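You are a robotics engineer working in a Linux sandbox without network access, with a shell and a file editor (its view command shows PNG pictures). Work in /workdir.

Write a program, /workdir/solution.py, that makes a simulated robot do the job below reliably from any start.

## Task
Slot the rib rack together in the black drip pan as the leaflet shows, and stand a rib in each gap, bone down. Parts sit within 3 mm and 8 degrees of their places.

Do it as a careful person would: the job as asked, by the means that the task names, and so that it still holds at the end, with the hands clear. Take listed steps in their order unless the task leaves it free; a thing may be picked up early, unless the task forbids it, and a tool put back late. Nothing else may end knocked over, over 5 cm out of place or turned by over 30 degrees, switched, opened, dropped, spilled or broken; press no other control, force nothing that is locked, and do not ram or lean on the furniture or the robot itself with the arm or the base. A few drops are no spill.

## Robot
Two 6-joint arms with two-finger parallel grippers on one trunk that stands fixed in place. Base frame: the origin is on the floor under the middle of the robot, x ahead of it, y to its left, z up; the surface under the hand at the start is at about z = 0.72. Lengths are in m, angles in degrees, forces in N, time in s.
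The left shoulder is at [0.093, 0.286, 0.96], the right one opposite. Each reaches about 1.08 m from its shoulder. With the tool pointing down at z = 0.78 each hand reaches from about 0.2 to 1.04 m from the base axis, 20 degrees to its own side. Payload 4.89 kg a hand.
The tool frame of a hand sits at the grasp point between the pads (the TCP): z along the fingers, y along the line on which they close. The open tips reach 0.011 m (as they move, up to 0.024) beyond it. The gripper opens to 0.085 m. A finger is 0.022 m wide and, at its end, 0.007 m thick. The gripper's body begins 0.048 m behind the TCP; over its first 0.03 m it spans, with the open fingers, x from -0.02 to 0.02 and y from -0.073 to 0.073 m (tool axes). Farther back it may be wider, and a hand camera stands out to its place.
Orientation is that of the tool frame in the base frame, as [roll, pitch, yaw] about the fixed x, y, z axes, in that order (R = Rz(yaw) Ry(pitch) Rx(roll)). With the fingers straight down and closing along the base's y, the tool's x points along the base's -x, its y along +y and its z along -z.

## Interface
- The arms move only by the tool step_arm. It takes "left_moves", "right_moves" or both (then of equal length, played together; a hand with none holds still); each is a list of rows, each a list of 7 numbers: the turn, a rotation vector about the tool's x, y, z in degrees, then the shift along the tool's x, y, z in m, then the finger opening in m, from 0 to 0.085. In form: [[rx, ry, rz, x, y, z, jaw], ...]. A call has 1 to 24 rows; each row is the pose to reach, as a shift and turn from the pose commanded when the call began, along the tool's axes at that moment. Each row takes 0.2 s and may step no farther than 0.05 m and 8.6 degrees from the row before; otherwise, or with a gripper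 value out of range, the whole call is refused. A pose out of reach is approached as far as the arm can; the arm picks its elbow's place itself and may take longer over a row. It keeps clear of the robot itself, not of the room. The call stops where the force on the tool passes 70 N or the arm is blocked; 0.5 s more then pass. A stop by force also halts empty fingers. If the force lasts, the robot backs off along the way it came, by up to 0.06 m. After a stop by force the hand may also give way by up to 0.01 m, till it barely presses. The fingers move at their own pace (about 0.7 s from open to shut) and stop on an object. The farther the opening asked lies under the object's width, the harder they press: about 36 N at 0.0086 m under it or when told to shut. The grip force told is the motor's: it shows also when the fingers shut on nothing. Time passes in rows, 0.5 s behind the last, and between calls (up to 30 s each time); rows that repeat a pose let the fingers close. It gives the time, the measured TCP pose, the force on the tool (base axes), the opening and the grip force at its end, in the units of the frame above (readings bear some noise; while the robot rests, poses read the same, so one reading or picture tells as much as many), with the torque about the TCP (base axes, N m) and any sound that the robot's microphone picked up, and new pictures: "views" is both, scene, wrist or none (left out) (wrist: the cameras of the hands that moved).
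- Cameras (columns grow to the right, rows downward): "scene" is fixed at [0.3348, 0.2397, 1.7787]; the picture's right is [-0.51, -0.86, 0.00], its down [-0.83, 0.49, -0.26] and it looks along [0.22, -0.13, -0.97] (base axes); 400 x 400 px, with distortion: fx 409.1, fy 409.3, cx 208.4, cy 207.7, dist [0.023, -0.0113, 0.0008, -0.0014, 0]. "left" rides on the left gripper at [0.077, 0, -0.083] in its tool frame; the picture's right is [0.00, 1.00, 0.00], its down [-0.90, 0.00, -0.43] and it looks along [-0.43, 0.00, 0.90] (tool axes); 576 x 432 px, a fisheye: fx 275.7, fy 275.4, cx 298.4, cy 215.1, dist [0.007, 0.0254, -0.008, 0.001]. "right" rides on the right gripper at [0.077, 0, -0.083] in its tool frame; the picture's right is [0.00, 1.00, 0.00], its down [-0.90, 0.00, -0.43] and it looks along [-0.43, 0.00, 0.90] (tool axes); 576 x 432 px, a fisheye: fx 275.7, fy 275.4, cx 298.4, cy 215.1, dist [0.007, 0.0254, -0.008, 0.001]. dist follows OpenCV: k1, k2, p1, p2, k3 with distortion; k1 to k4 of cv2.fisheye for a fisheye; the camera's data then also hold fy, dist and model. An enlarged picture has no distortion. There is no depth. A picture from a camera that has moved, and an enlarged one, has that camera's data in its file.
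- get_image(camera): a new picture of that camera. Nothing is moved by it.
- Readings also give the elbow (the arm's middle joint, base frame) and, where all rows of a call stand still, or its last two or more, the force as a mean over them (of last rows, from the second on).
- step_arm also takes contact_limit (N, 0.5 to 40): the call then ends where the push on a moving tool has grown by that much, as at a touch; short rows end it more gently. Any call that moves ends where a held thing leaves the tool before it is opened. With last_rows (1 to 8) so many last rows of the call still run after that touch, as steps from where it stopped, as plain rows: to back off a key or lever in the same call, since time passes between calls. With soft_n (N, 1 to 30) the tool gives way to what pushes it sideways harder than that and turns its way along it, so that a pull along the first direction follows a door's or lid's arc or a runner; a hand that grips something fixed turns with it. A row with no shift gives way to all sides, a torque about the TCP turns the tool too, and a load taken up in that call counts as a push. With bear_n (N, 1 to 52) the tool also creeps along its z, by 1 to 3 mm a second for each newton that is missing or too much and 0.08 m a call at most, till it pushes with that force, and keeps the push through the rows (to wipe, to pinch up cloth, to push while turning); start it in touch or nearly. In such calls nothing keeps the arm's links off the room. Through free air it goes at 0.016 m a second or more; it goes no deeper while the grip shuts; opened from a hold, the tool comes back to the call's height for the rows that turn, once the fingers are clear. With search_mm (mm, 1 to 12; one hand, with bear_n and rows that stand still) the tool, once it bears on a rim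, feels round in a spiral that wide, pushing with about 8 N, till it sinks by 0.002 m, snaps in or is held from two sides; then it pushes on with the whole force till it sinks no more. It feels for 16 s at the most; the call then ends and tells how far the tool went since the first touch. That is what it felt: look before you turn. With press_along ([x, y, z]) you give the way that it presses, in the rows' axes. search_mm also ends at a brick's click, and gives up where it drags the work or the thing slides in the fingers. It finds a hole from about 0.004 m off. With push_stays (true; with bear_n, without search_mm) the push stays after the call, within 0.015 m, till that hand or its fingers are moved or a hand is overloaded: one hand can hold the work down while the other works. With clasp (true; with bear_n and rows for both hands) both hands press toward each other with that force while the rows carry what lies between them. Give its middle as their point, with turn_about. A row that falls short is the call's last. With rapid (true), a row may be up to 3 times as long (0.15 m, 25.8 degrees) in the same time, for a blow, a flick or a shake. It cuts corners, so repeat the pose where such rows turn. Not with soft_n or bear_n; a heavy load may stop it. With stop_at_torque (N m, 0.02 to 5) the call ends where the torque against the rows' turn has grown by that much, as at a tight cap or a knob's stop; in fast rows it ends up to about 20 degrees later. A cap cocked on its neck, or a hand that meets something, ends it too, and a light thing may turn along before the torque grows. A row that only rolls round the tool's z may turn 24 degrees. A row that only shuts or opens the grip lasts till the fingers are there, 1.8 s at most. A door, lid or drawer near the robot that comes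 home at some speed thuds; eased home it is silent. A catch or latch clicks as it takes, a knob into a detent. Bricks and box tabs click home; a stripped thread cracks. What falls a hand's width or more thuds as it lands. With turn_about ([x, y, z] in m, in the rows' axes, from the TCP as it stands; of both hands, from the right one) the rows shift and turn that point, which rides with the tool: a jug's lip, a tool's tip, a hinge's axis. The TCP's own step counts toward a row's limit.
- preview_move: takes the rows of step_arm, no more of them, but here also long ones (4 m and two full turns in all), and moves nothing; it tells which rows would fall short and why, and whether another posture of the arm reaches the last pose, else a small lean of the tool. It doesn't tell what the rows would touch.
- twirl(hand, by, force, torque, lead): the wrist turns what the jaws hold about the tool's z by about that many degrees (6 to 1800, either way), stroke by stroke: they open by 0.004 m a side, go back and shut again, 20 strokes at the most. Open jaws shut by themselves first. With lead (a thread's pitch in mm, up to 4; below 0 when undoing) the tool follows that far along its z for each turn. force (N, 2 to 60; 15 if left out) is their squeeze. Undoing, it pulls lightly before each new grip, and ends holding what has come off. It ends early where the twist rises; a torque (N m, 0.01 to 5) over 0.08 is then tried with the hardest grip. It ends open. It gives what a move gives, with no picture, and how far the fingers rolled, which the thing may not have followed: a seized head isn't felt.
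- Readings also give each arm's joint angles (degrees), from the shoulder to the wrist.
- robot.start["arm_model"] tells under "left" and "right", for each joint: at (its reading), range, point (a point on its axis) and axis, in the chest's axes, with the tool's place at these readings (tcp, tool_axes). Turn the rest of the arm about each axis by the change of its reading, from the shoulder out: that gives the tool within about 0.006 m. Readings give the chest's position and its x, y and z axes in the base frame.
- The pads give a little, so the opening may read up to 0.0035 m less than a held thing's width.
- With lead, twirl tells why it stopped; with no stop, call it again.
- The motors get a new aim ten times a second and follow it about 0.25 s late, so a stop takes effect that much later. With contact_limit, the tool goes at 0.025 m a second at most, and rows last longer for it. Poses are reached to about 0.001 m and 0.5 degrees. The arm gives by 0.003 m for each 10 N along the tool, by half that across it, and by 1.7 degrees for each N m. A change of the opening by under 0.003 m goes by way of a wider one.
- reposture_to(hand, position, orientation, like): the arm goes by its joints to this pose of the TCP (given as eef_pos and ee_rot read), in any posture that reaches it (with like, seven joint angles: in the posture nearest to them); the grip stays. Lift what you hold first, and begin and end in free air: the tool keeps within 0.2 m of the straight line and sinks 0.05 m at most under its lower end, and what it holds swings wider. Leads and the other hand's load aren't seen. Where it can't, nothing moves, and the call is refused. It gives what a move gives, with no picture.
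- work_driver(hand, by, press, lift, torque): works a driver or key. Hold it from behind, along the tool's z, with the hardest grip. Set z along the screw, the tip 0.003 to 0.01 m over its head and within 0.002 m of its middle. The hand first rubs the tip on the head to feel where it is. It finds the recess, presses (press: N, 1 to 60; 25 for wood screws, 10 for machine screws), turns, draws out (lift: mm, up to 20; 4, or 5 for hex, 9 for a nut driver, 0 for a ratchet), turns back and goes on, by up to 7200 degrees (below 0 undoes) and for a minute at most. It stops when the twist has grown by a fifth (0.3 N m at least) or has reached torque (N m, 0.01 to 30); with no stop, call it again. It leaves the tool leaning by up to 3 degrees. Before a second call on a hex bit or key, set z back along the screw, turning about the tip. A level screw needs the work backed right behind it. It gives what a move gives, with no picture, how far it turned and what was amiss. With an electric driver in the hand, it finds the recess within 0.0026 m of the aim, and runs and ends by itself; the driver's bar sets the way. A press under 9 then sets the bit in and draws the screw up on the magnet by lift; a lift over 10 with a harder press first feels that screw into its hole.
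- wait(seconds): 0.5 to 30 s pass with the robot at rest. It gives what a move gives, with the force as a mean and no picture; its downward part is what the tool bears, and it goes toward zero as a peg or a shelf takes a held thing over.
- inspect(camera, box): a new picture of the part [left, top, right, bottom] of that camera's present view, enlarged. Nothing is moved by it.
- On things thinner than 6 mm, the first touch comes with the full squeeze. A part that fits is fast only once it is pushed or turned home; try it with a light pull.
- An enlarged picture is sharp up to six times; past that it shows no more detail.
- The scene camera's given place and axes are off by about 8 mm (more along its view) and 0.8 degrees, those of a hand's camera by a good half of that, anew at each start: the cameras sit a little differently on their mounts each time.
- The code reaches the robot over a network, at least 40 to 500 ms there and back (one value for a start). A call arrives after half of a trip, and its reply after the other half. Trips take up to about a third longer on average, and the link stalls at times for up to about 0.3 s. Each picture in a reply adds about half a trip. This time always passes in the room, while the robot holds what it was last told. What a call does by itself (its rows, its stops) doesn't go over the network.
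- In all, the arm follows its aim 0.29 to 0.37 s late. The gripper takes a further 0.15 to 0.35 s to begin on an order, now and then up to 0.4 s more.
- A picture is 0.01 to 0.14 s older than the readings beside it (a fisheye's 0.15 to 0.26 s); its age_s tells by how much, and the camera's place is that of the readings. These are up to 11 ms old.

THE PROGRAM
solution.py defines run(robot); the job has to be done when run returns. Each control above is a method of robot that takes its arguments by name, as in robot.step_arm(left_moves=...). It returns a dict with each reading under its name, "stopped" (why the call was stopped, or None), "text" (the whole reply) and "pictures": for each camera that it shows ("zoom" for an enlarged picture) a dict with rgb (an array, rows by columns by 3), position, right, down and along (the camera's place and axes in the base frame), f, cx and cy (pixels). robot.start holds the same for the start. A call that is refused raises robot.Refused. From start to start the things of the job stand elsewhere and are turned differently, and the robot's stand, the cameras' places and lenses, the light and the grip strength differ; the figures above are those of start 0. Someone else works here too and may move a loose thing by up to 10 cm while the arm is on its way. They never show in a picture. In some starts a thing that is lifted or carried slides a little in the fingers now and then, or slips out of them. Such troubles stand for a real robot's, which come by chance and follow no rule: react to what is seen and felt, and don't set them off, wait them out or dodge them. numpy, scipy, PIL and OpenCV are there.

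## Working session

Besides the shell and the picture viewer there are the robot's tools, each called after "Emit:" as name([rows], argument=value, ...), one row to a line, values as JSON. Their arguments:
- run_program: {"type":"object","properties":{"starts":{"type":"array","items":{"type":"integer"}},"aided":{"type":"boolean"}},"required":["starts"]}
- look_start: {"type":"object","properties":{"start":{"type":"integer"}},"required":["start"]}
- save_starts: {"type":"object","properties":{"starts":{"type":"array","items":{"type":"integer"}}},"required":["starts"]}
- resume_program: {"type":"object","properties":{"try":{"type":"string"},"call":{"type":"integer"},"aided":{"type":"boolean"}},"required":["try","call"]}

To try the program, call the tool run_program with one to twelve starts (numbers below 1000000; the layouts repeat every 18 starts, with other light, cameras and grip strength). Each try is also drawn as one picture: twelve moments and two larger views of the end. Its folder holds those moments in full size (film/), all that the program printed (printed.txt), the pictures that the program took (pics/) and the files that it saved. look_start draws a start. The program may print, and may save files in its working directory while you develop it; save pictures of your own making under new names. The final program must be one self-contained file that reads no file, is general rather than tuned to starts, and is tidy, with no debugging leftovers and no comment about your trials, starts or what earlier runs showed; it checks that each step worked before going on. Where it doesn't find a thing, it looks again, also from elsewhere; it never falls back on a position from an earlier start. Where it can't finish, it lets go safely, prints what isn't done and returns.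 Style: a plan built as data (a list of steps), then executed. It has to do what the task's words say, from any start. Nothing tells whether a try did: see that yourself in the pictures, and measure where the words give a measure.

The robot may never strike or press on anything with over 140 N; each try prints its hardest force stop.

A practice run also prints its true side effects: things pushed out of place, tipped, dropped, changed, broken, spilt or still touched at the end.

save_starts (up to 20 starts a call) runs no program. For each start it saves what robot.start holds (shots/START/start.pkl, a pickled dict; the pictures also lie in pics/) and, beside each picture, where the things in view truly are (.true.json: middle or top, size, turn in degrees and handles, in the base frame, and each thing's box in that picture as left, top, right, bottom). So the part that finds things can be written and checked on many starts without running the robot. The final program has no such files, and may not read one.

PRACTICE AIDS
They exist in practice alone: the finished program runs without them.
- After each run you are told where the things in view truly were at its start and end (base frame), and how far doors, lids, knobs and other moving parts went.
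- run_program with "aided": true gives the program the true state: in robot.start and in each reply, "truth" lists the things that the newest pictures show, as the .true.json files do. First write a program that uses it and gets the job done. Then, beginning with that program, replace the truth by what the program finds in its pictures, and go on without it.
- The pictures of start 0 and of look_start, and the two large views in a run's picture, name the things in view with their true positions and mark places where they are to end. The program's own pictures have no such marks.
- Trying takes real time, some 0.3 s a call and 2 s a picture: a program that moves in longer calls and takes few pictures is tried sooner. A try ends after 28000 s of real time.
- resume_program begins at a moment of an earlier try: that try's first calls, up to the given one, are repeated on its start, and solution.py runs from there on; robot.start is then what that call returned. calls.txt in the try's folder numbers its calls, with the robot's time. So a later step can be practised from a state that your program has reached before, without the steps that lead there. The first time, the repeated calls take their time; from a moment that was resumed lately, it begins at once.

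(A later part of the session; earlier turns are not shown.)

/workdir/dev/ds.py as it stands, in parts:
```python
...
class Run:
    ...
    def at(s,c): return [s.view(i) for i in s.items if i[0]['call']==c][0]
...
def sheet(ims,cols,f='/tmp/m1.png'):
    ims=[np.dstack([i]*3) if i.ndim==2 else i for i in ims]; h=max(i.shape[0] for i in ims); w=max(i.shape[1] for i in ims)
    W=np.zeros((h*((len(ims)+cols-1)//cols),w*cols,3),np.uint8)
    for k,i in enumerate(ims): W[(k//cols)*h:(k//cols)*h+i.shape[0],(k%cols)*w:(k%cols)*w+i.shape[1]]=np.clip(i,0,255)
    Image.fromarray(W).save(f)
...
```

Emit:
run_program(starts=[174,175,176,177,178,179,180,181,182,183], aided=true)

```text
start 174: the program ran to its end; ended at 651 s after 359 calls; force stops 0; side effects: none; picture: runs/025_start174/film.png
truly, at the start (base frame, m): long slotted rail middle [0.812, 0.207, 0.746], turned -2.0 degrees; long slotted rail middle [0.813, 0.242, 0.746], turned -2.0 degrees; divider plate middle [0.738, 0.279, 0.76], turned -2.0 degrees; divider plate middle [0.89, 0.274, 0.76], turned -2.0 degrees; divider plate middle [0.739, 0.314, 0.76], turned -2.0 degrees; divider plate middle [0.891, 0.309, 0.76], turned -2.0 degrees; divider plate middle [0.74, 0.349, 0.76], turned -2.0 degrees; rubbed beef rib middle [0.645, -0.292, 0.75], turned -88.0 degrees; rubbed beef rib middle [0.73, -0.286, 0.75], turned 99.0 degrees; rubbed beef rib middle [0.943, -0.175, 0.746], turned -2.0 degrees; rubbed beef rib middle [0.855, -0.292, 0.75], turned -92.0 degrees; white rib tray middle [0.75, -0.292, 0.727], turned -90.0 degrees; glaze cup middle [0.68, -0.446, 0.735], turned -90.0 degrees; grooved plate stand middle [0.814, 0.277, 0.73], turned -92.0 degrees; black drip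 pan middle [0.76, -0.007, 0.732], turned -90.0 degrees; slaw cup middle [0.8, -0.446, 0.735], turned -90.0 degrees
truly, at the end (base frame, m): long slotted rail middle [0.795, -0.006, 0.742], turned 90.0 degrees; long slotted rail middle [0.725, -0.006, 0.742], turned 90.0 degrees; divider plate middle [0.76, 0.104, 0.762], turned 0.0 degrees; divider plate middle [0.759, -0.061, 0.762], turned 0.0 degrees; divider plate middle [0.76, 0.049, 0.762], turned 0.0 degrees; divider plate middle [0.759, -0.116, 0.762], turned 0.0 degrees; divider plate middle [0.76, -0.006, 0.762], turned 0.0 degrees; rubbed beef rib middle [0.645, -0.292, 0.75], turned -88.0 degrees; rubbed beef rib middle [0.73, -0.286, 0.75], turned 99.0 degrees; rubbed beef rib middle [0.943, -0.175, 0.746], turned -2.0 degrees; rubbed beef rib middle [0.855, -0.292, 0.75], turned -92.0 degrees; brown takeaway box left lid wing middle [0.627, -0.643, 0.721], turned to 0.0 degrees (shut 90.0, open 0.0); glaze cup middle [0.68, -0.446, 0.735], turned -90.0 degrees; brown takeaway box left back ear middle [0.617, -0.755, 0.721], turned to 0.0 degrees (shut 90.0, open 0.0)
truly, parts that move: brown takeaway box lid flap turns from 90 (shut) to 0 (open) degrees: 0 at the start, 0 to 0 on the way, 0 at the end; brown takeaway box left lid wing turns from 90 (shut) to 0 (open) degrees: 0 at the start, 0 to 0 on the way, 0 at the end; brown takeaway box left back ear turns from 90 (shut) to 0 (open) degrees: 0 at the start, 0 to 0 on the way, 0 at the end

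start 175: the program ran to its end; ended at 3386 s after 1658 calls; force stops 0; side effects: none; picture: runs/025_start175/film.png
truly, at the start (base frame, m): long slotted rail middle [0.766, 0.103, 0.746], turned 8.0 degrees; long slotted rail middle [0.761, 0.137, 0.746], turned 8.0 degrees; divider plate middle [0.681, 0.161, 0.76], turned 8.0 degrees; divider plate middle [0.831, 0.183, 0.76], turned 8.0 degrees; divider plate middle [0.676, 0.196, 0.76], turned 8.0 degrees; divider plate middle [0.826, 0.218, 0.76], turned 8.0 degrees; divider plate middle [0.671, 0.23, 0.76], turned 8.0 degrees; rubbed beef rib middle [0.614, -0.406, 0.75], turned -87.0 degrees; rubbed beef rib middle [0.684, -0.404, 0.75], turned -92.0 degrees; rubbed beef rib middle [0.754, -0.403, 0.75], turned -88.0 degrees; rubbed beef rib middle [0.824, -0.401, 0.75], turned -91.0 degrees; white rib tray middle [0.719, -0.404, 0.727], turned -89.0 degrees; black drip pan middle [0.71, -0.107, 0.732], turned -90.0 degrees; glaze cup middle [0.63, -0.546, 0.735], turned -90.0 degrees; slaw cup middle [0.75, -0.546, 0.735], turned -90.0 degrees; grooved plate stand middle [0.756, 0.172, 0.73], turned -82.0 degrees
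truly, at the end (base frame, m): long slotted rail middle [0.745, -0.106, 0.742], turned 90.0 degrees; long slotted rail middle [0.675, -0.106, 0.742], turned 90.0 degrees; divider plate middle [0.71, 0.004, 0.762], turned 0.0 degrees; divider plate middle [0.71, -0.051, 0.762], turned 0.0 degrees; divider plate middle [0.71, -0.106, 0.762], turned 0.0 degrees; divider plate middle [0.71, -0.161, 0.762], turned 0.0 degrees; rubbed beef rib middle [0.614, -0.406, 0.75], turned -87.0 degrees; rubbed beef rib middle [0.684, -0.404, 0.75], turned -92.0 degrees; rubbed beef rib middle [0.754, -0.403, 0.75], turned -88.0 degrees; rubbed beef rib middle [0.824, -0.401, 0.75], turned -91.0 degrees; glaze cup middle [0.63, -0.546, 0.735], turned -90.0 degrees; brown takeaway box left lid wing middle [0.577, -0.743, 0.721], turned to 0.0 degrees (shut 90.0, open 0.0); brown takeaway box lid flap middle [0.69, -0.643, 0.721], turned to 0.0 degrees (shut 90.0, open 0.0)
truly, parts that move: brown takeaway box lid flap turns from 90 (shut) to 0 (open) degrees: 0 at the start, 0 to 0 on the way, 0 at the end; brown takeaway box left lid wing turns from 90 (shut) to 0 (open) degrees: 0 at the start, 0 to 0 on the way, 0 at the end
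Stopped: a divider could not be fitted. Not done: divider 5 across the rails; hands clear.

start 176: the program ran to its end; ended at 710 s after 399 calls; force stops 0; side effects: none; picture: runs/025_start176/film.png
truly, at the start (base frame, m): long slotted rail middle [0.706, 0.202, 0.746], turned -4.0 degrees; long slotted rail middle [0.709, 0.237, 0.746], turned -4.0 degrees; divider plate middle [0.635, 0.277, 0.76], turned -4.0 degrees; divider plate middle [0.787, 0.266, 0.76], turned -4.0 degrees; divider plate middle [0.638, 0.312, 0.76], turned -4.0 degrees; divider plate middle [0.79, 0.301, 0.76], turned -4.0 degrees; divider plate middle [0.641, 0.347, 0.76], turned -4.0 degrees; rubbed beef rib middle [0.627, -0.296, 0.75], turned -88.0 degrees; rubbed beef rib middle [0.77, -0.302, 0.75], turned 23.0 degrees; rubbed beef rib middle [0.929, 0.049, 0.746], turned 73.0 degrees; rubbed beef rib middle [0.959, -0.281, 0.746], turned 109.0 degrees; grooved plate stand middle [0.711, 0.271, 0.73], turned -94.0 degrees; white rib tray middle [0.732, -0.296, 0.727], turned -90.0 degrees; glaze cup middle [0.68, -0.446, 0.735], turned -90.0 degrees; black drip pan middle [0.76, -0.007, 0.732], turned -90.0 degrees; slaw cup middle [0.8, -0.446, 0.735], turned -90.0 degrees
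truly, at the end (base frame, m): long slotted rail middle [0.797, -0.02, 0.742], turned -91.0 degrees; long slotted rail middle [0.727, -0.019, 0.742], turned 89.0 degrees; divider plate middle [0.764, 0.091, 0.762], turned -1.0 degrees; divider plate middle [0.763, 0.035, 0.762], turned -1.0 degrees; divider plate middle [0.762, -0.019, 0.762], turned -1.0 degrees; divider plate middle [0.761, -0.129, 0.762], turned -1.0 degrees; divider plate middle [0.762, -0.074, 0.762], turned -1.0 degrees; rubbed beef rib middle [0.627, -0.296, 0.75], turned -88.0 degrees; rubbed beef rib middle [0.77, -0.302, 0.75], turned 23.0 degrees; rubbed beef rib middle [0.929, 0.049, 0.746], turned 73.0 degrees; rubbed beef rib middle [0.959, -0.281, 0.746], turned 109.0 degrees; brown takeaway box left lid wing middle [0.627, -0.643, 0.721], turned to 0.0 degrees (shut 90.0, open 0.0); glaze cup middle [0.68, -0.446, 0.735], turned -90.0 degrees; brown takeaway box left back ear middle [0.617, -0.755, 0.721], turned to 0.0 degrees (shut 90.0, open 0.0)
truly, parts that move: brown takeaway box lid flap turns from 90 (shut) to 0 (open) degrees: 0 at the start, 0 to 0 on the way, 0 at the end; brown takeaway box left lid wing turns from 90 (shut) to 0 (open) degrees: 0 at the start, 0 to 0 on the way, 0 at the end; brown takeaway box left back ear turns from 90 (shut) to 0 (open) degrees: 0 at the start, 0 to 0 on the way, 0 at the end

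start 177: the program ran to its end; ended at 648 s after 352 calls; force stops 0; side effects: none; picture: runs/025_start177/film.png
truly, at the start (base frame, m): long slotted rail middle [0.704, 0.237, 0.746], turned 0.0 degrees; long slotted rail middle [0.704, 0.272, 0.746], turned 0.0 degrees; divider plate middle [0.628, 0.308, 0.76], turned 0.0 degrees; divider plate middle [0.78, 0.307, 0.76], turned 0.0 degrees; divider plate middle [0.628, 0.343, 0.76], turned 0.0 degrees; divider plate middle [0.78, 0.342, 0.76], turned 0.0 degrees; divider plate middle [0.629, 0.378, 0.76], turned 0.0 degrees; rubbed beef rib middle [0.584, -0.232, 0.75], turned -93.0 degrees; rubbed beef rib middle [0.654, -0.238, 0.75], turned -98.0 degrees; rubbed beef rib middle [0.875, -0.04, 0.746], turned -121.0 degrees; rubbed beef rib middle [0.753, -0.248, 0.75], turned -49.0 degrees; white rib tray middle [0.688, -0.241, 0.727], turned -95.0 degrees; grooved plate stand middle [0.704, 0.307, 0.73], turned -90.0 degrees; black drip pan middle [0.71, 0.043, 0.732], turned -90.0 degrees; glaze cup middle [0.63, -0.396, 0.735], turned -90.0 degrees
truly, at the end (base frame, m): long slotted rail middle [0.745, 0.044, 0.742], turned 90.0 degrees; long slotted rail middle [0.675, 0.044, 0.742], turned 90.0 degrees; divider plate middle [0.71, 0.154, 0.762], turned 0.0 degrees; divider plate middle [0.71, 0.099, 0.762], turned 0.0 degrees; divider plate middle [0.71, 0.044, 0.762], turned 0.0 degrees; divider plate middle [0.709, -0.067, 0.762], turned 0.0 degrees; divider plate middle [0.709, -0.011, 0.762], turned 0.0 degrees; rubbed beef rib middle [0.584, -0.232, 0.75], turned -93.0 degrees; rubbed beef rib middle [0.654, -0.238, 0.75], turned -98.0 degrees; rubbed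 beef rib middle [0.875, -0.04, 0.746], turned -121.0 degrees; rubbed beef rib middle [0.753, -0.248, 0.75], turned -49.0 degrees; brown takeaway box left lid wing middle [0.577, -0.593, 0.721], turned to 0.0 degrees (shut 90.0, open 0.0); brown takeaway box left back ear middle [0.567, -0.705, 0.721], turned to 0.0 degrees (shut 90.0, open 0.0); glaze cup middle [0.63, -0.396, 0.735], turned -90.0 degrees; brown takeaway box lid middle [0.69, -0.596, 0.721], turned to 0.0 degrees (shut 90.0, open 0.0); brown takeaway box lid flap middle [0.69, -0.493, 0.721], turned to 0.0 degrees (shut 90.0, open 0.0)
truly, parts that move: brown takeaway box lid flap turns from 90 (shut) to 0 (open) degrees: 0 at the start, 0 to 0 on the way, 0 at the end; brown takeaway box left lid wing turns from 90 (shut) to 0 (open) degrees: 0 at the start, 0 to 0 on the way, 0 at the end; brown takeaway box left back ear turns from 90 (shut) to 0 (open) degrees: 0 at the start, 0 to 0 on the way, 0 at the end; brown takeaway box lid turns from 90 (shut) to 0 (open) degrees: 0 at the start, 0 to 0 on the way, 0 at the end

start 178: the program ran to its end; ended at 795 s after 398 calls; force stops 0; side effects: none; picture: runs/025_start178/film.png
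truly, at the start (base frame, m): long slotted rail middle [0.804, 0.196, 0.746], turned 5.0 degrees; long slotted rail middle [0.801, 0.23, 0.746], turned 5.0 degrees; divider plate middle [0.722, 0.258, 0.76], turned 5.0 degrees; divider plate middle [0.874, 0.272, 0.76], turned 5.0 degrees; divider plate middle [0.719, 0.293, 0.76], turned 5.0 degrees; divider plate middle [0.87, 0.307, 0.76], turned 5.0 degrees; divider plate middle [0.716, 0.328, 0.76], turned 5.0 degrees; rubbed beef rib middle [0.64, -0.293, 0.75], turned -89.0 degrees; rubbed beef rib middle [0.71, -0.294, 0.75], turned -94.0 degrees; rubbed beef rib middle [0.78, -0.294, 0.75], turned -90.0 degrees; rubbed beef rib middle [0.989, -0.312, 0.746], turned -107.0 degrees; white rib tray middle [0.745, -0.294, 0.727], turned -91.0 degrees; grooved plate stand middle [0.798, 0.265, 0.73], turned -85.0 degrees; black drip pan middle [0.76, -0.007, 0.732], turned -90.0 degrees; glaze cup middle [0.68, -0.446, 0.735], turned -90.0 degrees; slaw cup middle [0.8, -0.446, 0.735], turned -90.0 degrees
truly, at the end (base frame, m): long slotted rail middle [0.794, -0.007, 0.742], turned -90.0 degrees; long slotted rail middle [0.723, -0.007, 0.742], turned -90.0 degrees; divider plate middle [0.759, 0.103, 0.762], turned 0.0 degrees; divider plate middle [0.758, -0.062, 0.762], turned 0.0 degrees; divider plate middle [0.759, 0.048, 0.762], turned 0.0 degrees; divider plate middle [0.758, -0.117, 0.762], turned 1.0 degrees; divider plate middle [0.759, -0.007, 0.762], turned 0.0 degrees; rubbed beef rib middle [0.64, -0.293, 0.75], turned -89.0 degrees; rubbed beef rib middle [0.71, -0.294, 0.75], turned -94.0 degrees; rubbed beef rib middle [0.78, -0.294, 0.75], turned -90.0 degrees; rubbed beef rib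 middle [0.989, -0.312, 0.746], turned -107.0 degrees; brown takeaway box left lid wing middle [0.627, -0.643, 0.721], turned to 0.0 degrees (shut 90.0, open 0.0); glaze cup middle [0.68, -0.446, 0.735], turned -90.0 degrees; brown takeaway box left back ear middle [0.617, -0.755, 0.721], turned to 0.0 degrees (shut 90.0, open 0.0)
truly, parts that move: brown takeaway box lid flap turns from 90 (shut) to 0 (open) degrees: 0 at the start, 0 to 0 on the way, 0 at the end; brown takeaway box left lid wing turns from 90 (shut) to 0 (open) degrees: 0 at the start, 0 to 0 on the way, 0 at the end; brown takeaway box left back ear turns from 90 (shut) to 0 (open) degrees: 0 at the start, 0 to 0 on the way, 0 at the end

start 179: the program ran to its end; ended at 529 s after 301 calls; force stops 0; side effects: none; picture: runs/025_start179/film.png
truly, at the start (base frame, m): long slotted rail middle [0.716, 0.207, 0.746], turned -3.0 degrees; long slotted rail middle [0.718, 0.242, 0.746], turned -3.0 degrees; divider plate middle [0.644, 0.281, 0.76], turned -3.0 degrees; divider plate middle [0.795, 0.272, 0.76], turned -3.0 degrees; divider plate middle [0.646, 0.316, 0.76], turned -3.0 degrees; divider plate middle [0.798, 0.307, 0.76], turned -3.0 degrees; divider plate middle [0.648, 0.351, 0.76], turned -3.0 degrees; rubbed beef rib middle [0.684, -0.316, 0.75], turned -101.0 degrees; rubbed beef rib middle [0.913, -0.062, 0.746], turned 101.0 degrees; rubbed beef rib middle [0.808, -0.305, 0.75], turned -88.0 degrees; rubbed beef rib middle [0.865, -0.315, 0.75], turned 95.0 degrees; grooved plate stand middle [0.72, 0.277, 0.73], turned -93.0 degrees; black drip pan middle [0.76, -0.007, 0.732], turned -90.0 degrees; white rib tray middle [0.773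, -0.306, 0.727], turned -89.0 degrees; glaze cup middle [0.68, -0.446, 0.735], turned -90.0 degrees
truly, at the end (base frame, m): long slotted rail middle [0.795, -0.007, 0.742], turned 90.0 degrees; long slotted rail middle [0.725, -0.008, 0.742], turned 90.0 degrees; divider plate middle [0.761, 0.103, 0.762], turned 0.0 degrees; divider plate middle [0.76, 0.047, 0.762], turned 0.0 degrees; divider plate middle [0.76, -0.008, 0.762], turned 0.0 degrees; divider plate middle [0.759, -0.118, 0.762], turned 0.0 degrees; divider plate middle [0.76, -0.063, 0.762], turned 0.0 degrees; rubbed beef rib middle [0.684, -0.316, 0.75], turned -101.0 degrees; rubbed beef rib middle [0.913, -0.062, 0.746], turned 101.0 degrees; rubbed beef rib middle [0.808, -0.305, 0.75], turned -88.0 degrees; rubbed beef rib middle [0.865, -0.315, 0.75], turned 95.0 degrees; brown takeaway box left lid wing middle [0.627, -0.643, 0.721], turned to 0.0 degrees (shut 90.0, open 0.0); glaze cup middle [0.68, -0.446, 0.735], turned -90.0 degrees; brown takeaway box left back ear middle [0.617, -0.755, 0.721], turned to 0.0 degrees (shut 90.0, open 0.0)
truly, parts that move: brown takeaway box lid flap turns from 90 (shut) to 0 (open) degrees: 0 at the start, 0 to 0 on the way, 0 at the end; brown takeaway box left lid wing turns from 90 (shut) to 0 (open) degrees: 0 at the start, 0 to 0 on the way, 0 at the end; brown takeaway box left back ear turns from 90 (shut) to 0 (open) degrees: 0 at the start, 0 to 0 on the way, 0 at the end

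start 180: the program ran to its end; ended at 638 s after 331 calls; force stops 0; side effects: none; picture: runs/025_start180/film.png
truly, at the start (base frame, m): long slotted rail middle [0.68, 0.251, 0.746], turned 2.0 degrees; long slotted rail middle [0.678, 0.286, 0.746], turned 2.0 degrees; divider plate middle [0.601, 0.318, 0.76], turned 2.0 degrees; divider plate middle [0.753, 0.324, 0.76], turned 2.0 degrees; divider plate middle [0.6, 0.353, 0.76], turned 2.0 degrees; divider plate middle [0.752, 0.359, 0.76], turned 2.0 degrees; divider plate middle [0.598, 0.388, 0.76], turned 2.0 degrees; rubbed beef rib middle [0.6, -0.238, 0.75], turned -92.0 degrees; rubbed beef rib middle [0.67, -0.243, 0.75], turned -97.0 degrees; rubbed beef rib middle [0.74, -0.248, 0.75], turned -93.0 degrees; rubbed beef rib middle [0.809, -0.253, 0.75], turned -96.0 degrees; white rib tray middle [0.705, -0.245, 0.727], turned -94.0 degrees; glaze cup middle [0.63, -0.396, 0.735], turned -90.0 degrees; grooved plate stand middle [0.677, 0.321, 0.73], turned -88.0 degrees; slaw cup middle [0.75, -0.396, 0.735], turned -90.0 degrees; black drip pan middle [0.71, 0.043, 0.732], turned -90.0 degrees
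truly, at the end (base frame, m): long slotted rail middle [0.746, 0.044, 0.742], turned 90.0 degrees; long slotted rail middle [0.676, 0.044, 0.742], turned 90.0 degrees; divider plate middle [0.712, 0.154, 0.762], turned 0.0 degrees; divider plate middle [0.711, 0.099, 0.762], turned 1.0 degrees; divider plate middle [0.711, 0.044, 0.762], turned 0.0 degrees; divider plate middle [0.711, -0.066, 0.762], turned 0.0 degrees; divider plate middle [0.71, -0.011, 0.762], turned 0.0 degrees; rubbed beef rib middle [0.6, -0.238, 0.75], turned -92.0 degrees; rubbed beef rib middle [0.67, -0.243, 0.75], turned -97.0 degrees; rubbed beef rib middle [0.74, -0.248, 0.75], turned -93.0 degrees; rubbed beef rib middle [0.809, -0.253, 0.75], turned -96.0 degrees; brown takeaway box left lid wing middle [0.577, -0.593, 0.721], turned to 0.0 degrees (shut 90.0, open 0.0); brown takeaway box left back ear middle [0.567, -0.705, 0.721], turned to 0.0 degrees (shut 90.0, open 0.0); glaze cup middle [0.63, -0.396, 0.735], turned -90.0 degrees; brown takeaway box lid middle [0.69, -0.596, 0.721], turned to 0.0 degrees (shut 90.0, open 0.0); brown takeaway box lid flap middle [0.69, -0.493, 0.721], turned to 0.0 degrees (shut 90.0, open 0.0)
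truly, parts that move: brown takeaway box lid flap turns from 90 (shut) to 0 (open) degrees: 0 at the start, 0 to 0 on the way, 0 at the end; brown takeaway box left lid wing turns from 90 (shut) to 0 (open) degrees: 0 at the start, 0 to 0 on the way, 0 at the end; brown takeaway box left back ear turns from 90 (shut) to 0 (open) degrees: 0 at the start, 0 to 0 on the way, 0 at the end; brown takeaway box lid turns from 90 (shut) to 0 (open) degrees: 0 at the start, 0 to 0 on the way, 0 at the end

start 181: the program ran to its end; ended at 594 s after 303 calls; force stops 0; side effects: none; picture: runs/025_start181/film.png
truly, at the start (base frame, m): long slotted rail middle [0.758, 0.204, 0.746], turned 8.0 degrees; long slotted rail middle [0.754, 0.239, 0.746], turned 8.0 degrees; divider plate middle [0.674, 0.264, 0.76], turned 8.0 degrees; divider plate middle [0.825, 0.284, 0.76], turned 8.0 degrees; divider plate middle [0.669, 0.298, 0.76], turned 8.0 degrees; divider plate middle [0.82, 0.318, 0.76], turned 8.0 degrees; divider plate middle [0.665, 0.333, 0.76], turned 8.0 degrees; rubbed beef rib middle [0.594, -0.134, 0.746], turned -112.0 degrees; rubbed beef rib middle [0.684, -0.3, 0.75], turned -93.0 degrees; rubbed beef rib middle [0.754, -0.3, 0.75], turned -89.0 degrees; rubbed beef rib middle [0.951, -0.247, 0.746], turned 82.0 degrees; grooved plate stand middle [0.749, 0.274, 0.73], turned -82.0 degrees; white rib tray middle [0.719, -0.3, 0.727], turned -90.0 degrees; black drip pan middle [0.76, -0.007, 0.732], turned -90.0 degrees; glaze cup middle [0.68, -0.446, 0.735], turned -90.0 degrees
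truly, at the end (base frame, m): long slotted rail middle [0.795, -0.006, 0.742], turned -90.0 degrees; long slotted rail middle [0.725, -0.006, 0.742], turned 90.0 degrees; divider plate middle [0.76, 0.104, 0.762], turned 0.0 degrees; divider plate middle [0.76, 0.049, 0.762], turned 0.0 degrees; divider plate middle [0.76, -0.006, 0.762], turned 0.0 degrees; divider plate middle [0.76, -0.116, 0.762], turned 0.0 degrees; divider plate middle [0.76, -0.061, 0.762], turned 0.0 degrees; rubbed beef rib middle [0.594, -0.134, 0.746], turned -112.0 degrees; rubbed beef rib middle [0.684, -0.3, 0.75], turned -93.0 degrees; rubbed beef rib middle [0.754, -0.3, 0.75], turned -89.0 degrees; rubbed beef rib middle [0.951, -0.247, 0.746], turned 82.0 degrees; brown takeaway box left lid wing middle [0.627, -0.643, 0.721], turned to 0.0 degrees (shut 90.0, open 0.0); glaze cup middle [0.68, -0.446, 0.735], turned -90.0 degrees; brown takeaway box left back ear middle [0.617, -0.755, 0.721], turned to 0.0 degrees (shut 90.0, open 0.0)
truly, parts that move: brown takeaway box lid flap turns from 90 (shut) to 0 (open) degrees: 0 at the start, 0 to 0 on the way, 0 at the end; brown takeaway box left lid wing turns from 90 (shut) to 0 (open) degrees: 0 at the start, 0 to 0 on the way, 0 at the end; brown takeaway box left back ear turns from 90 (shut) to 0 (open) degrees: 0 at the start, 0 to 0 on the way, 0 at the end

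start 182: the program ran to its end; ended at 975 s after 490 calls; force stops 0; side effects: none; picture: runs/025_start182/film.png
truly, at the start (base frame, m): long slotted rail middle [0.775, 0.209, 0.746], turned 6.0 degrees; long slotted rail middle [0.772, 0.244, 0.746], turned 6.0 degrees; divider plate middle [0.692, 0.271, 0.76], turned 6.0 degrees; divider plate middle [0.844, 0.287, 0.76], turned 6.0 degrees; divider plate middle [0.689, 0.306, 0.76], turned 6.0 degrees; divider plate middle [0.84, 0.321, 0.76], turned 6.0 degrees; divider plate middle [0.685, 0.341, 0.76], turned 6.0 degrees; rubbed beef rib middle [0.569, -0.327, 0.746], turned -85.0 degrees; rubbed beef rib middle [0.727, -0.294, 0.75], turned -96.0 degrees; rubbed beef rib middle [0.946, -0.226, 0.746], turned -90.0 degrees; rubbed beef rib middle [0.867, -0.302, 0.75], turned -95.0 degrees; grooved plate stand middle [0.768, 0.279, 0.73], turned -84.0 degrees; white rib tray middle [0.762, -0.296, 0.727], turned -93.0 degrees; glaze cup middle [0.68, -0.446, 0.735], turned -90.0 degrees
truly, at the end (base frame, m): long slotted rail middle [0.724, -0.007, 0.742], turned 90.0 degrees; long slotted rail middle [0.794, -0.006, 0.742], turned 90.0 degrees; divider plate middle [0.759, 0.103, 0.762], turned 0.0 degrees; divider plate middle [0.725, 0.126, 0.768], turned 0.0 degrees; divider plate middle [0.76, 0.049, 0.762], turned 0.0 degrees; divider plate middle [0.827, 0.336, 0.76], turned 6.0 degrees; divider plate middle [0.759, -0.006, 0.762], turned 0.0 degrees; rubbed beef rib middle [0.569, -0.327, 0.746], turned -85.0 degrees; rubbed beef rib middle [0.727, -0.294, 0.75], turned -96.0 degrees; rubbed beef rib middle [0.946, -0.226, 0.746], turned -90.0 degrees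; rubbed beef rib middle [0.867, -0.302, 0.75], turned -95.0 degrees; brown takeaway box left lid wing middle [0.627, -0.643, 0.721], turned to 0.0 degrees (shut 90.0, open 0.0); glaze cup middle [0.68, -0.446, 0.735], turned -90.0 degrees; brown takeaway box left back ear middle [0.617, -0.755, 0.721], turned to 0.0 degrees (shut 90.0, open 0.0)
truly, parts that move: brown takeaway box lid flap turns from 90 (shut) to 0 (open) degrees: 0 at the start, 0 to 0 on the way, 0 at the end; brown takeaway box left lid wing turns from 90 (shut) to 0 (open) degrees: 0 at the start, 0 to 0 on the way, 0 at the end; brown takeaway box left back ear turns from 90 (shut) to 0 (open) degrees: 0 at the start, 0 to 0 on the way, 0 at the end
Stopped: a divider could not be fitted. Not done: divider 4 across the rails; divider 5 across the rails; hands clear.

start 183: the program ran to its end; ended at 639 s after 342 calls; force stops 0; side effects: none; picture: runs/025_start183/film.png
truly, at the start (base frame, m): long slotted rail middle [0.804, 0.147, 0.746], turned 3.0 degrees; long slotted rail middle [0.802, 0.182, 0.746], turned 3.0 degrees; divider plate middle [0.724, 0.213, 0.76], turned 3.0 degrees; divider plate middle [0.876, 0.221, 0.76], turned 3.0 degrees; divider plate middle [0.722, 0.248, 0.76], turned 3.0 degrees; divider plate middle [0.874, 0.256, 0.76], turned 3.0 degrees; divider plate middle [0.72, 0.283, 0.76], turned 3.0 degrees; rubbed beef rib middle [0.616, -0.351, 0.75], turned -87.0 degrees; rubbed beef rib middle [0.686, -0.35, 0.75], turned -92.0 degrees; rubbed beef rib middle [0.756, -0.349, 0.75], turned -88.0 degrees; rubbed beef rib middle [0.826, -0.348, 0.75], turned -91.0 degrees; white rib tray middle [0.721, -0.35, 0.727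], turned -89.0 degrees; grooved plate stand middle [0.8, 0.217, 0.73], turned -87.0 degrees; black drip pan middle [0.76, -0.057, 0.732], turned -90.0 degrees; glaze cup middle [0.68, -0.496, 0.735], turned -90.0 degrees; slaw cup middle [0.8, -0.496, 0.735], turned -90.0 degrees
truly, at the end (base frame, m): long slotted rail middle [0.796, -0.058, 0.742], turned -90.0 degrees; long slotted rail middle [0.726, -0.058, 0.742], turned 90.0 degrees; divider plate middle [0.761, 0.052, 0.762], turned 0.0 degrees; divider plate middle [0.761, -0.003, 0.762], turned 0.0 degrees; divider plate middle [0.761, -0.058, 0.762], turned 0.0 degrees; divider plate middle [0.761, -0.168, 0.762], turned 0.0 degrees; divider plate middle [0.761, -0.113, 0.762], turned 0.0 degrees; rubbed beef rib middle [0.616, -0.351, 0.75], turned -87.0 degrees; rubbed beef rib middle [0.686, -0.35, 0.75], turned -92.0 degrees; rubbed beef rib middle [0.756, -0.349, 0.75], turned -88.0 degrees; rubbed beef rib middle [0.826, -0.348, 0.75], turned -91.0 degrees; glaze cup middle [0.68, -0.496, 0.735], turned -90.0 degrees; brown takeaway box left lid wing middle [0.627, -0.693, 0.721], turned to 0.0 degrees (shut 90.0, open 0.0)
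truly, parts that move: brown takeaway box lid flap turns from 90 (shut) to 0 (open) degrees: 0 at the start, 0 to 0 on the way, 0 at the end; brown takeaway box left lid wing turns from 90 (shut) to 0 (open) degrees: 0 at the start, 0 to 0 on the way, 0 at the end
```

```bash
cd /workdir/dev; python3 brief.py '025_*' | cut -c1-900; cat lg.py
```

```text
025_start174 !!43:stopped in row 3 (left hand):  take:Dropped(@43 g(0,0) take:Dropped(@59 g(0,0) raL raL diR diR diL SLIP-divider@191 lower:Dropped(@191 ff=90 g(0,1) hand_over@235 diR shove@255 g(0,0) shove@267 g(0,0) diR shove@315 g(0,0) shove@327 g(0,0) diL
025_start175 raR SLIP-rail@46 lower:Dropped(@46 ff=90 g(0,1) hand_over@102 raL raR diR diR diR SLIP-divider@236 lower:Dropped(@236 ff=None ff=None ff=None ff=None ff=None ff=None ff=None ff=None g(1,0) diR diR ff=None ff=None ff=None ff=None ff=None ff=None ff=None ff=None g(1,0) ff=None ff=None ff=None ff=None ff=None ff=None ff=None ff=None g(1,0) ff=None ff=None ff=None ff=None ff=None ff=51 g(0,1) shove@761 ff=None ff=None ff=None ff=None ff=None ff=None ff=None ff=None g(1,0) ff=None ff=None ff=None ff=None ff=None ff=None ff=None ff=None g(1,0) ff=None ff=None ff=None ff=None ff=None ff=None ff=None ff=None g(1,0) ff=None ff=None ff=None ff=None ff=None ff=None ff=None ff=None g(1,0) ff=None ff=None ff=None ff=None ff=None ff=None ff=None ff=None g(1,0) ff=None ff=None ff=None ff=None ff=None ff=None ff=None ff=None g(1,0) ff=None ff=None ff=None ff=None ff=None ff=None ff=None ff=
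025_start176 raL SLIP-rail@45 lower:Dropped(@45 ff=1 g(0,1) raL raL diR SLIP-divider@145 lower:Dropped(@145 ff=1 g(0,1) diN@179 diN@189 shove@195 ff=1 g(0,1) diR w10 h=13.7@256 diN@260 diR diR diL diL shove@367 g(0,0) diR
025_start177 raL SLIP-rail@45 lower:Dropped(@45 ff=4 g(0,1) take:Dropped(@80 ff=4 g(0,1) raL raL diR diR diR SLIP-divider@238 lower:Dropped(@238 ff=1 g(0,1) diL diL shove@321 g(0,0) diL
025_start178 raL raL SLIP-rail@67 lower:Dropped(@67 ff=5 g(0,1) raL diR diR diR w4 shove@200 g(0,0) diR shove@239 g(0,0) take:Dropped(@257 !!258:stopped in row 1 (right hand): ff=90 g(0,1) shove@291 ff=90 g(0,1) shove@322 ff=90 g(0,1) hand_over@367 diR w3
025_start179 raL raL SLIP-rail@67 lower:Dropped(@67 ff=90 g(0,1) hand_over@111 raR diR diR SLIP-divider@160 lower:Dropped(@160 ff=2 g(0,1) diL diL diL shove@268 g(0,0) diR
025_start180 raL raL SLIP-rail@78 lower:Dropped(@78 ff=90 g(0,1) hand_over@123 raR diR SLIP-divider@151 lower:Dropped(@151 ff=1 g(0,1) diL diR w7 take:Dropped(@243 g(0,0) diL diL shove@300 g(0,0) diL
025_start181 raL SLIP-rail@45 lower:Dropped(@45 ff=90 g(0,1) hand_over@89 raR raL diR diR SLIP-divider@171 lower:Dropped(@171 ff=0 g(0,1) diL diR diR shove@271 g(0,0) diR
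025_start182 raL ff=None g(0,0) raL SLIP-rail@97 lower:Dropped(@97 ff=0 g(0,1) raL diR diR diL shove@218 g(0,0) diR SLIP-divider@238 lower:Dropped(@238 ff=46 g(0,1) diN@267 ff=46 g(0,1) diN@295 ff=46 g(0,1) diN@323 ff=46 g(0,1) diN@351 ff=47 g(0,1) diN@379 ff=46 g(0,1) diN@407 ff=46 g(0,1) diN@435 ff=46 g(0,1) diN@463 ff=46 g(0,1)
025_start183 raL raR SLIP-rail@79 lower:Dropped(@79 ff=90 g(0,1) hand_over@123 raL take:Dropped(@158 g(0,0) diR diR SLIP-divider@199 lower:Dropped(@199 ff=2 g(0,1) diR diR diR shove@300 g(0,0) diR
import pickle,sys,glob,numpy as np
np.set_printoptions(suppress=True,precision=4,linewidth=200)
def L(d): return pickle.load(open(glob.glob(f'/workdir/runs/{d}*')[0]+'/log.pkl','rb'))
def side(e): return 'left' if 'left_moves' in e.get('kw',{}) or e.get('kw',{}).get('camera')=='left' else 'right'
if __name__=='__main__':
    log=L(sys.argv[1]); a,b=(int(sys.argv[2]),int(sys.argv[3])) if len(sys.argv)>3 else (0,-1)
    kind=sys.argv[4] if len(sys.argv)>4 else None; last={}
    for e in log:
        if 'note' in e:
            n=e['note']
            if n[0]=='crash': n=(n[0],n[1][-120:].replace('\n',' '))
            if b<0 or a<=e['call']<=b: print(e['call'],round(e['clock']),*[(np.round(x[:3,3],4) if getattr(x,'shape',0)==(4,4) else round(float(x),4) if isinstance(x,float) else x) for x in n][:6])
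            continue
        if e['notes'] or (e.get('stopped') and 'as much as' not in e['stopped']): print('  !!',e['call'],e.get('clock'),[s for s in e['stack'] if s not in('play','move','g','call','_slipping')][:3],e['notes'],(e.get('stopped') or '')[:90])
        if a<=e['call']<=b:
            s=side(e); st=[x for x in e['stack'] if x not in('play','move','g','call','_slipping','run')][:2]
            if s+'_eef_pos' in e: print(e['call'],e['clock'],s[0],*st,e[s+'_eef_pos'],e[s+'_ee_rot'],'w',e[s+'_width'],'F',e[s+'_force'],'STOP' if e['stopped'] else '',end=' ')
            else: print(e['call'],'pic',s[0],*st,end=' ')
            if kind:
                now={tuple(t['centre'])+(t['yaw'],t['tilt']) for t in e['truth'] if kind in t['name']}
                print(*[x for x in now if x not in last],end=''); last.update(dict.fromkeys(now))
            print()
```

```bash
cd /workdir/dev; python3 lg.py 025_start175 232 275 divider | cut -c1-260 | awk '!/^ *[0-9]+ [0-9]+ /||/SLIP|find_f|locate/' | sed -n 1,70p | cut -c1-250
```

```text
232 438.4 r set_jaw close_on [0.6763, 0.1965, 0.7878] [-180.0, -0.2, -172.4] w 0.0025 F [0.0, -0.5, 0.1]  (0.71, 0.004, 0.762, 0.0, 0) (0.676, 0.196, 0.76, 8.0, 0) (0.671, 0.231, 0.76, 8.0, 0) (0.826, 0.218, 0.76, 8.0, 0) (0.71, -0.051, 0.762, 0.0, 0
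233 439.8 r lift _arming [0.6762, 0.1977, 0.8078] [-179.9, -0.1, -172.3] w 0.0025 F [-0.5, 0.4, -1.7]  (0.675, 0.197, 0.78, 8.0, 0)
234 441.3 r go travel [0.676, 0.1966, 0.8952] [-179.8, -0.2, -172.3] w 0.0025 F [-0.5, -0.2, -1.2]  (0.675, 0.196, 0.867, 8.0, 0)
235 443.7 r go travel [0.7107, -0.1067, 0.8959] [179.9, -0.1, 179.9] w 0.0149 F [0.2, -0.5, -0.5]  (0.727, 0.057, 0.745, 8.0, 45) (0.711, -0.051, 0.762, 0.0, 0) (0.711, 0.004, 0.762, 0.0, 0)
236 445.2 r go travel [0.7108, -0.1066, 0.8959] [-179.9, -0.1, 179.9] w 0.0 F [0.0, -0.2, 0.2]  
236 445 SLIP divider [ 0.7108 -0.1066  0.8959]
237 447.6 r go travel [0.7396, 0.1189, 0.9091] [179.9, 0.2, 179.8] w 0.085 F [0.6, 0.4, 0.8]  
238 pic r look view_from 
239 450.0 r go travel [0.7371, 0.217, 0.9152] [179.9, 19.8, -179.8] w 0.085 F [0.2, 0.2, 0.0]  
240 pic r look view_from 
241 452.3 r go travel [0.6793, 0.1754, 0.9191] [179.9, 0.1, -179.6] w 0.085 F [-0.6, 1.2, 0.5]  
242 pic r look view_from 
242 452 locate_plates [0.7551 0.1746 0.7305] dd
243 456.3 r go travel [0.7055, -0.106, 0.9684] [-179.8, -0.2, 179.9] w 0.085 F [-0.3, -1.3, 0.4]  
244 pic r look view_from 
245 458.8 r go travel [0.5956, -0.1566, 0.9332] [164.2, 26.9, 172.8] w 0.085 F [0.1, -0.2, -0.4]  
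246 pic r look view_from 
247 461.7 r go travel [0.6717, -0.0197, 0.9486] [-157.8, 7.4, -176.8] w 0.085 F [-0.8, -0.8, 0.6]  
248 pic r look view_from 
249 465.9 r go travel [0.6806, -0.1421, 0.9648] [179.9, 10.1, -130.0] w 0.085 F [-0.3, -0.2, 0.1]  
250 pic r look view_from 
251 470.6 r go travel [0.6803, -0.0711, 0.965] [-179.9, 10.0, 130.0] w 0.085 F [0.5, 0.6, -0.2]  
252 pic r look view_from 
253 473.9 r go travel [0.5875, -0.0648, 0.9304] [-166.1, 29.2, -173.0] w 0.085 F [-0.2, -0.5, 0.1]  
254 pic r look view_from 
255 477.6 r go travel [0.7324, -0.185, 0.9544] [159.9, 0.0, -160.2] w 0.085 F [-0.8, -0.9, -0.1]  
256 pic r look view_from 
257 480.2 r go travel [0.6327, -0.1068, 0.9564] [179.9, 18.1, 179.9] w 0.085 F [-0.3, -0.6, -0.2]  
258 pic r look view_from 
259 483.1 r go travel [0.7342, -0.0553, 0.9616] [-165.7, -0.1, 150.0] w 0.085 F [-0.5, -0.8, 0.0]  
260 pic r look view_from 
260 483 locate_pan [ 0.7106 -0.1058  0.732 ]
261 486.4 r go travel [0.7181, -0.1068, 0.9386] [-179.9, -0.1, -179.9] w 0.085 F [-0.3, -0.4, -0.2]  
262 pic r look view_from 
263 488.9 r go travel [0.6292, -0.1471, 0.9147] [164.2, 27.0, 172.5] w 0.085 F [0.6, -0.2, 0.4]  
264 pic r look view_from 
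265 491.8 r go travel [0.6913, -0.0364, 0.9234] [-157.9, 7.3, -176.9] w 0.085 F [0.4, -0.1, -0.1]  
266 pic r look view_from 
267 495.1 r go travel [0.6941, -0.1259, 0.9372] [-179.8, 10.0, -130.0] w 0.085 F [-0.4, -0.2, -0.1]  
268 pic r look view_from 
269 499.8 r go travel [0.6942, -0.0874, 0.9371] [179.9, 10.1, 129.9] w 0.085 F [0.5, -0.2, 1.0]  
270 pic r look view_from 
271 503.1 r go travel [0.6226, -0.0723, 0.9131] [-166.2, 29.2, -173.2] w 0.085 F [0.2, 0.1, -0.5]  
272 pic r look view_from 
272 503 find_fallen None None
273 515.1 r go travel [0.6786, 0.0972, 0.8929] [164.2, 27.1, 172.5] w 0.085 F [0.2, -0.2, -0.1]  
274 pic r look view_from 
275 517.4 r go travel [0.6704, 0.1903, 0.8796] [159.7, 46.0, 165.2] w 0.085 F [0.2, -0.7, 1.0]  
```

```bash
cd /workdir/dev; python3 lg.py 025_start182 234 296 divider | cut -c1-250 | grep -v "pic . look view_from *$" | grep -v " go travel" | sed -n 1,70p
```

```text
  !! 96 203.7 ['go', 'travel', 'carry'] ['heard: thud'] 
234 468.0 r set_jaw close_on [0.6855, 0.283, 0.7891] [-179.8, 14.9, -173.0] w 0.0032 F [1.0, -1.2, -0.1]  (0.827, 0.336, 0.76, 6.0, 6) (0.7, 0.285, 0.76, 7.0, 0) (0.76, 0.049, 0.762, 0.0, 0) (0.759, -0.006, 0.762, 0.0, 0) (0.759, 0.104, 0.762, 0.0, 0
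234 468 close_on divider right True 0.0032 [ 1.  -1.2 -0.1]
235 469.4 r lift _arming [0.6859, 0.285, 0.8087] [-180.0, 14.8, -172.8] w 0.0027 F [0.3, 0.4, -1.7]  (0.7, 0.287, 0.779, 7.0, 0)
236 471 take divider right right [0.7013 0.2845 0.76  ] 1.4771
  !! 237 472.9 ['go', 'travel', 'carry'] ['heard: thud'] 
238 474 SLIP divider [0.7232 0.0518 0.8939]
238 474 lower raised Dropped()
239 478.7 r go park [0.4176, -0.547, 1.0477] [179.7, 0.6, 179.7] w 0.0002 F [-0.5, 0.2, -0.3]  
245 491 locate_plates [0.7544 0.2896 0.7305] d
251 500 locate_pan [ 0.7594 -0.0065  0.732 ]
263 520 find_fallen [0.7247 0.1256 0.7681] 46
263 520 gather divider 0 1
265 pic l look take 
267 pic l look take 
267 536 confirm divider None [0.7247 0.1256 0.7681]
267 536 take divider left None [0.7247 0.1256 0.7681] 8.0626
273 546 locate_plates [0.7544 0.2898 0.7305] d
279 555 locate_pan [ 0.7594 -0.0064  0.732 ]
291 575 find_fallen [0.7247 0.1267 0.7673] 46
291 575 gather divider 0 1
293 pic l look take 
295 pic l look take 
295 591 confirm divider None [0.7247 0.1267 0.7673]
295 591 take divider left None [0.7247 0.1267 0.7673] 8.5098
```

```bash
cd /workdir/dev; export OMP_NUM_THREADS=1 OPENBLAS_NUM_THREADS=1; cat > e15.py <<'EOF'
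from ds import *
a=Run('025_start175'); b=Run('025_start182')
for e in a.log:
    if 'note' not in e and e['call'] in (242,276,300,761): print(e['call'],[(t['name'][:5],t['centre'],t['yaw'],t['tilt']) for t in e['truth'] if 'divider' in t['name'] or 'stand' in t['name']])
ims=[a.at(c).rgb for c in (274,276,278)]+[b.at(c).rgb for c in (253,265,267)]
sheet(ims,3)
EOF
python3 e15.py
```

```text
242 [('divid', [0.711, 0.004, 0.762], 0.0, 0), ('divid', [0.71, -0.051, 0.762], 0.0, 0), ('divid', [0.727, 0.057, 0.745], 8.0, 45), ('divid', [0.826, 0.218, 0.76], 8.0, 0), ('divid', [0.671, 0.231, 0.76], 8.0, 0), ('groov', [0.756, 0.173, 0.73], -82.0, 0)]
276 [('divid', [0.711, 0.004, 0.762], 0.0, 0), ('divid', [0.71, -0.051, 0.762], 0.0, 0), ('divid', [0.727, 0.057, 0.745], 8.0, 45), ('divid', [0.826, 0.218, 0.76], 8.0, 0), ('divid', [0.671, 0.231, 0.76], 8.0, 0), ('groov', [0.756, 0.173, 0.73], -82.0, 0)]
300 [('divid', [0.711, 0.004, 0.762], 0.0, 0), ('divid', [0.71, -0.051, 0.762], 0.0, 0), ('divid', [0.727, 0.057, 0.745], 8.0, 45), ('divid', [0.826, 0.218, 0.76], 8.0, 0), ('divid', [0.671, 0.231, 0.76], 8.0, 0), ('groov', [0.756, 0.173, 0.73], -82.0, 0)]
761 [('divid', [0.71, 0.004, 0.762], 0.0, 0), ('divid', [0.71, -0.051, 0.762], 0.0, 0), ('divid', [0.727, 0.057, 0.745], 8.0, 46), ('divid', [0.71, -0.106, 0.762], 0.0, 0), ('divid', [0.71, -0.161, 0.762], 0.0, 0), ('groov', [0.756, 0.173, 0.73], -82.0, 0)]
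```

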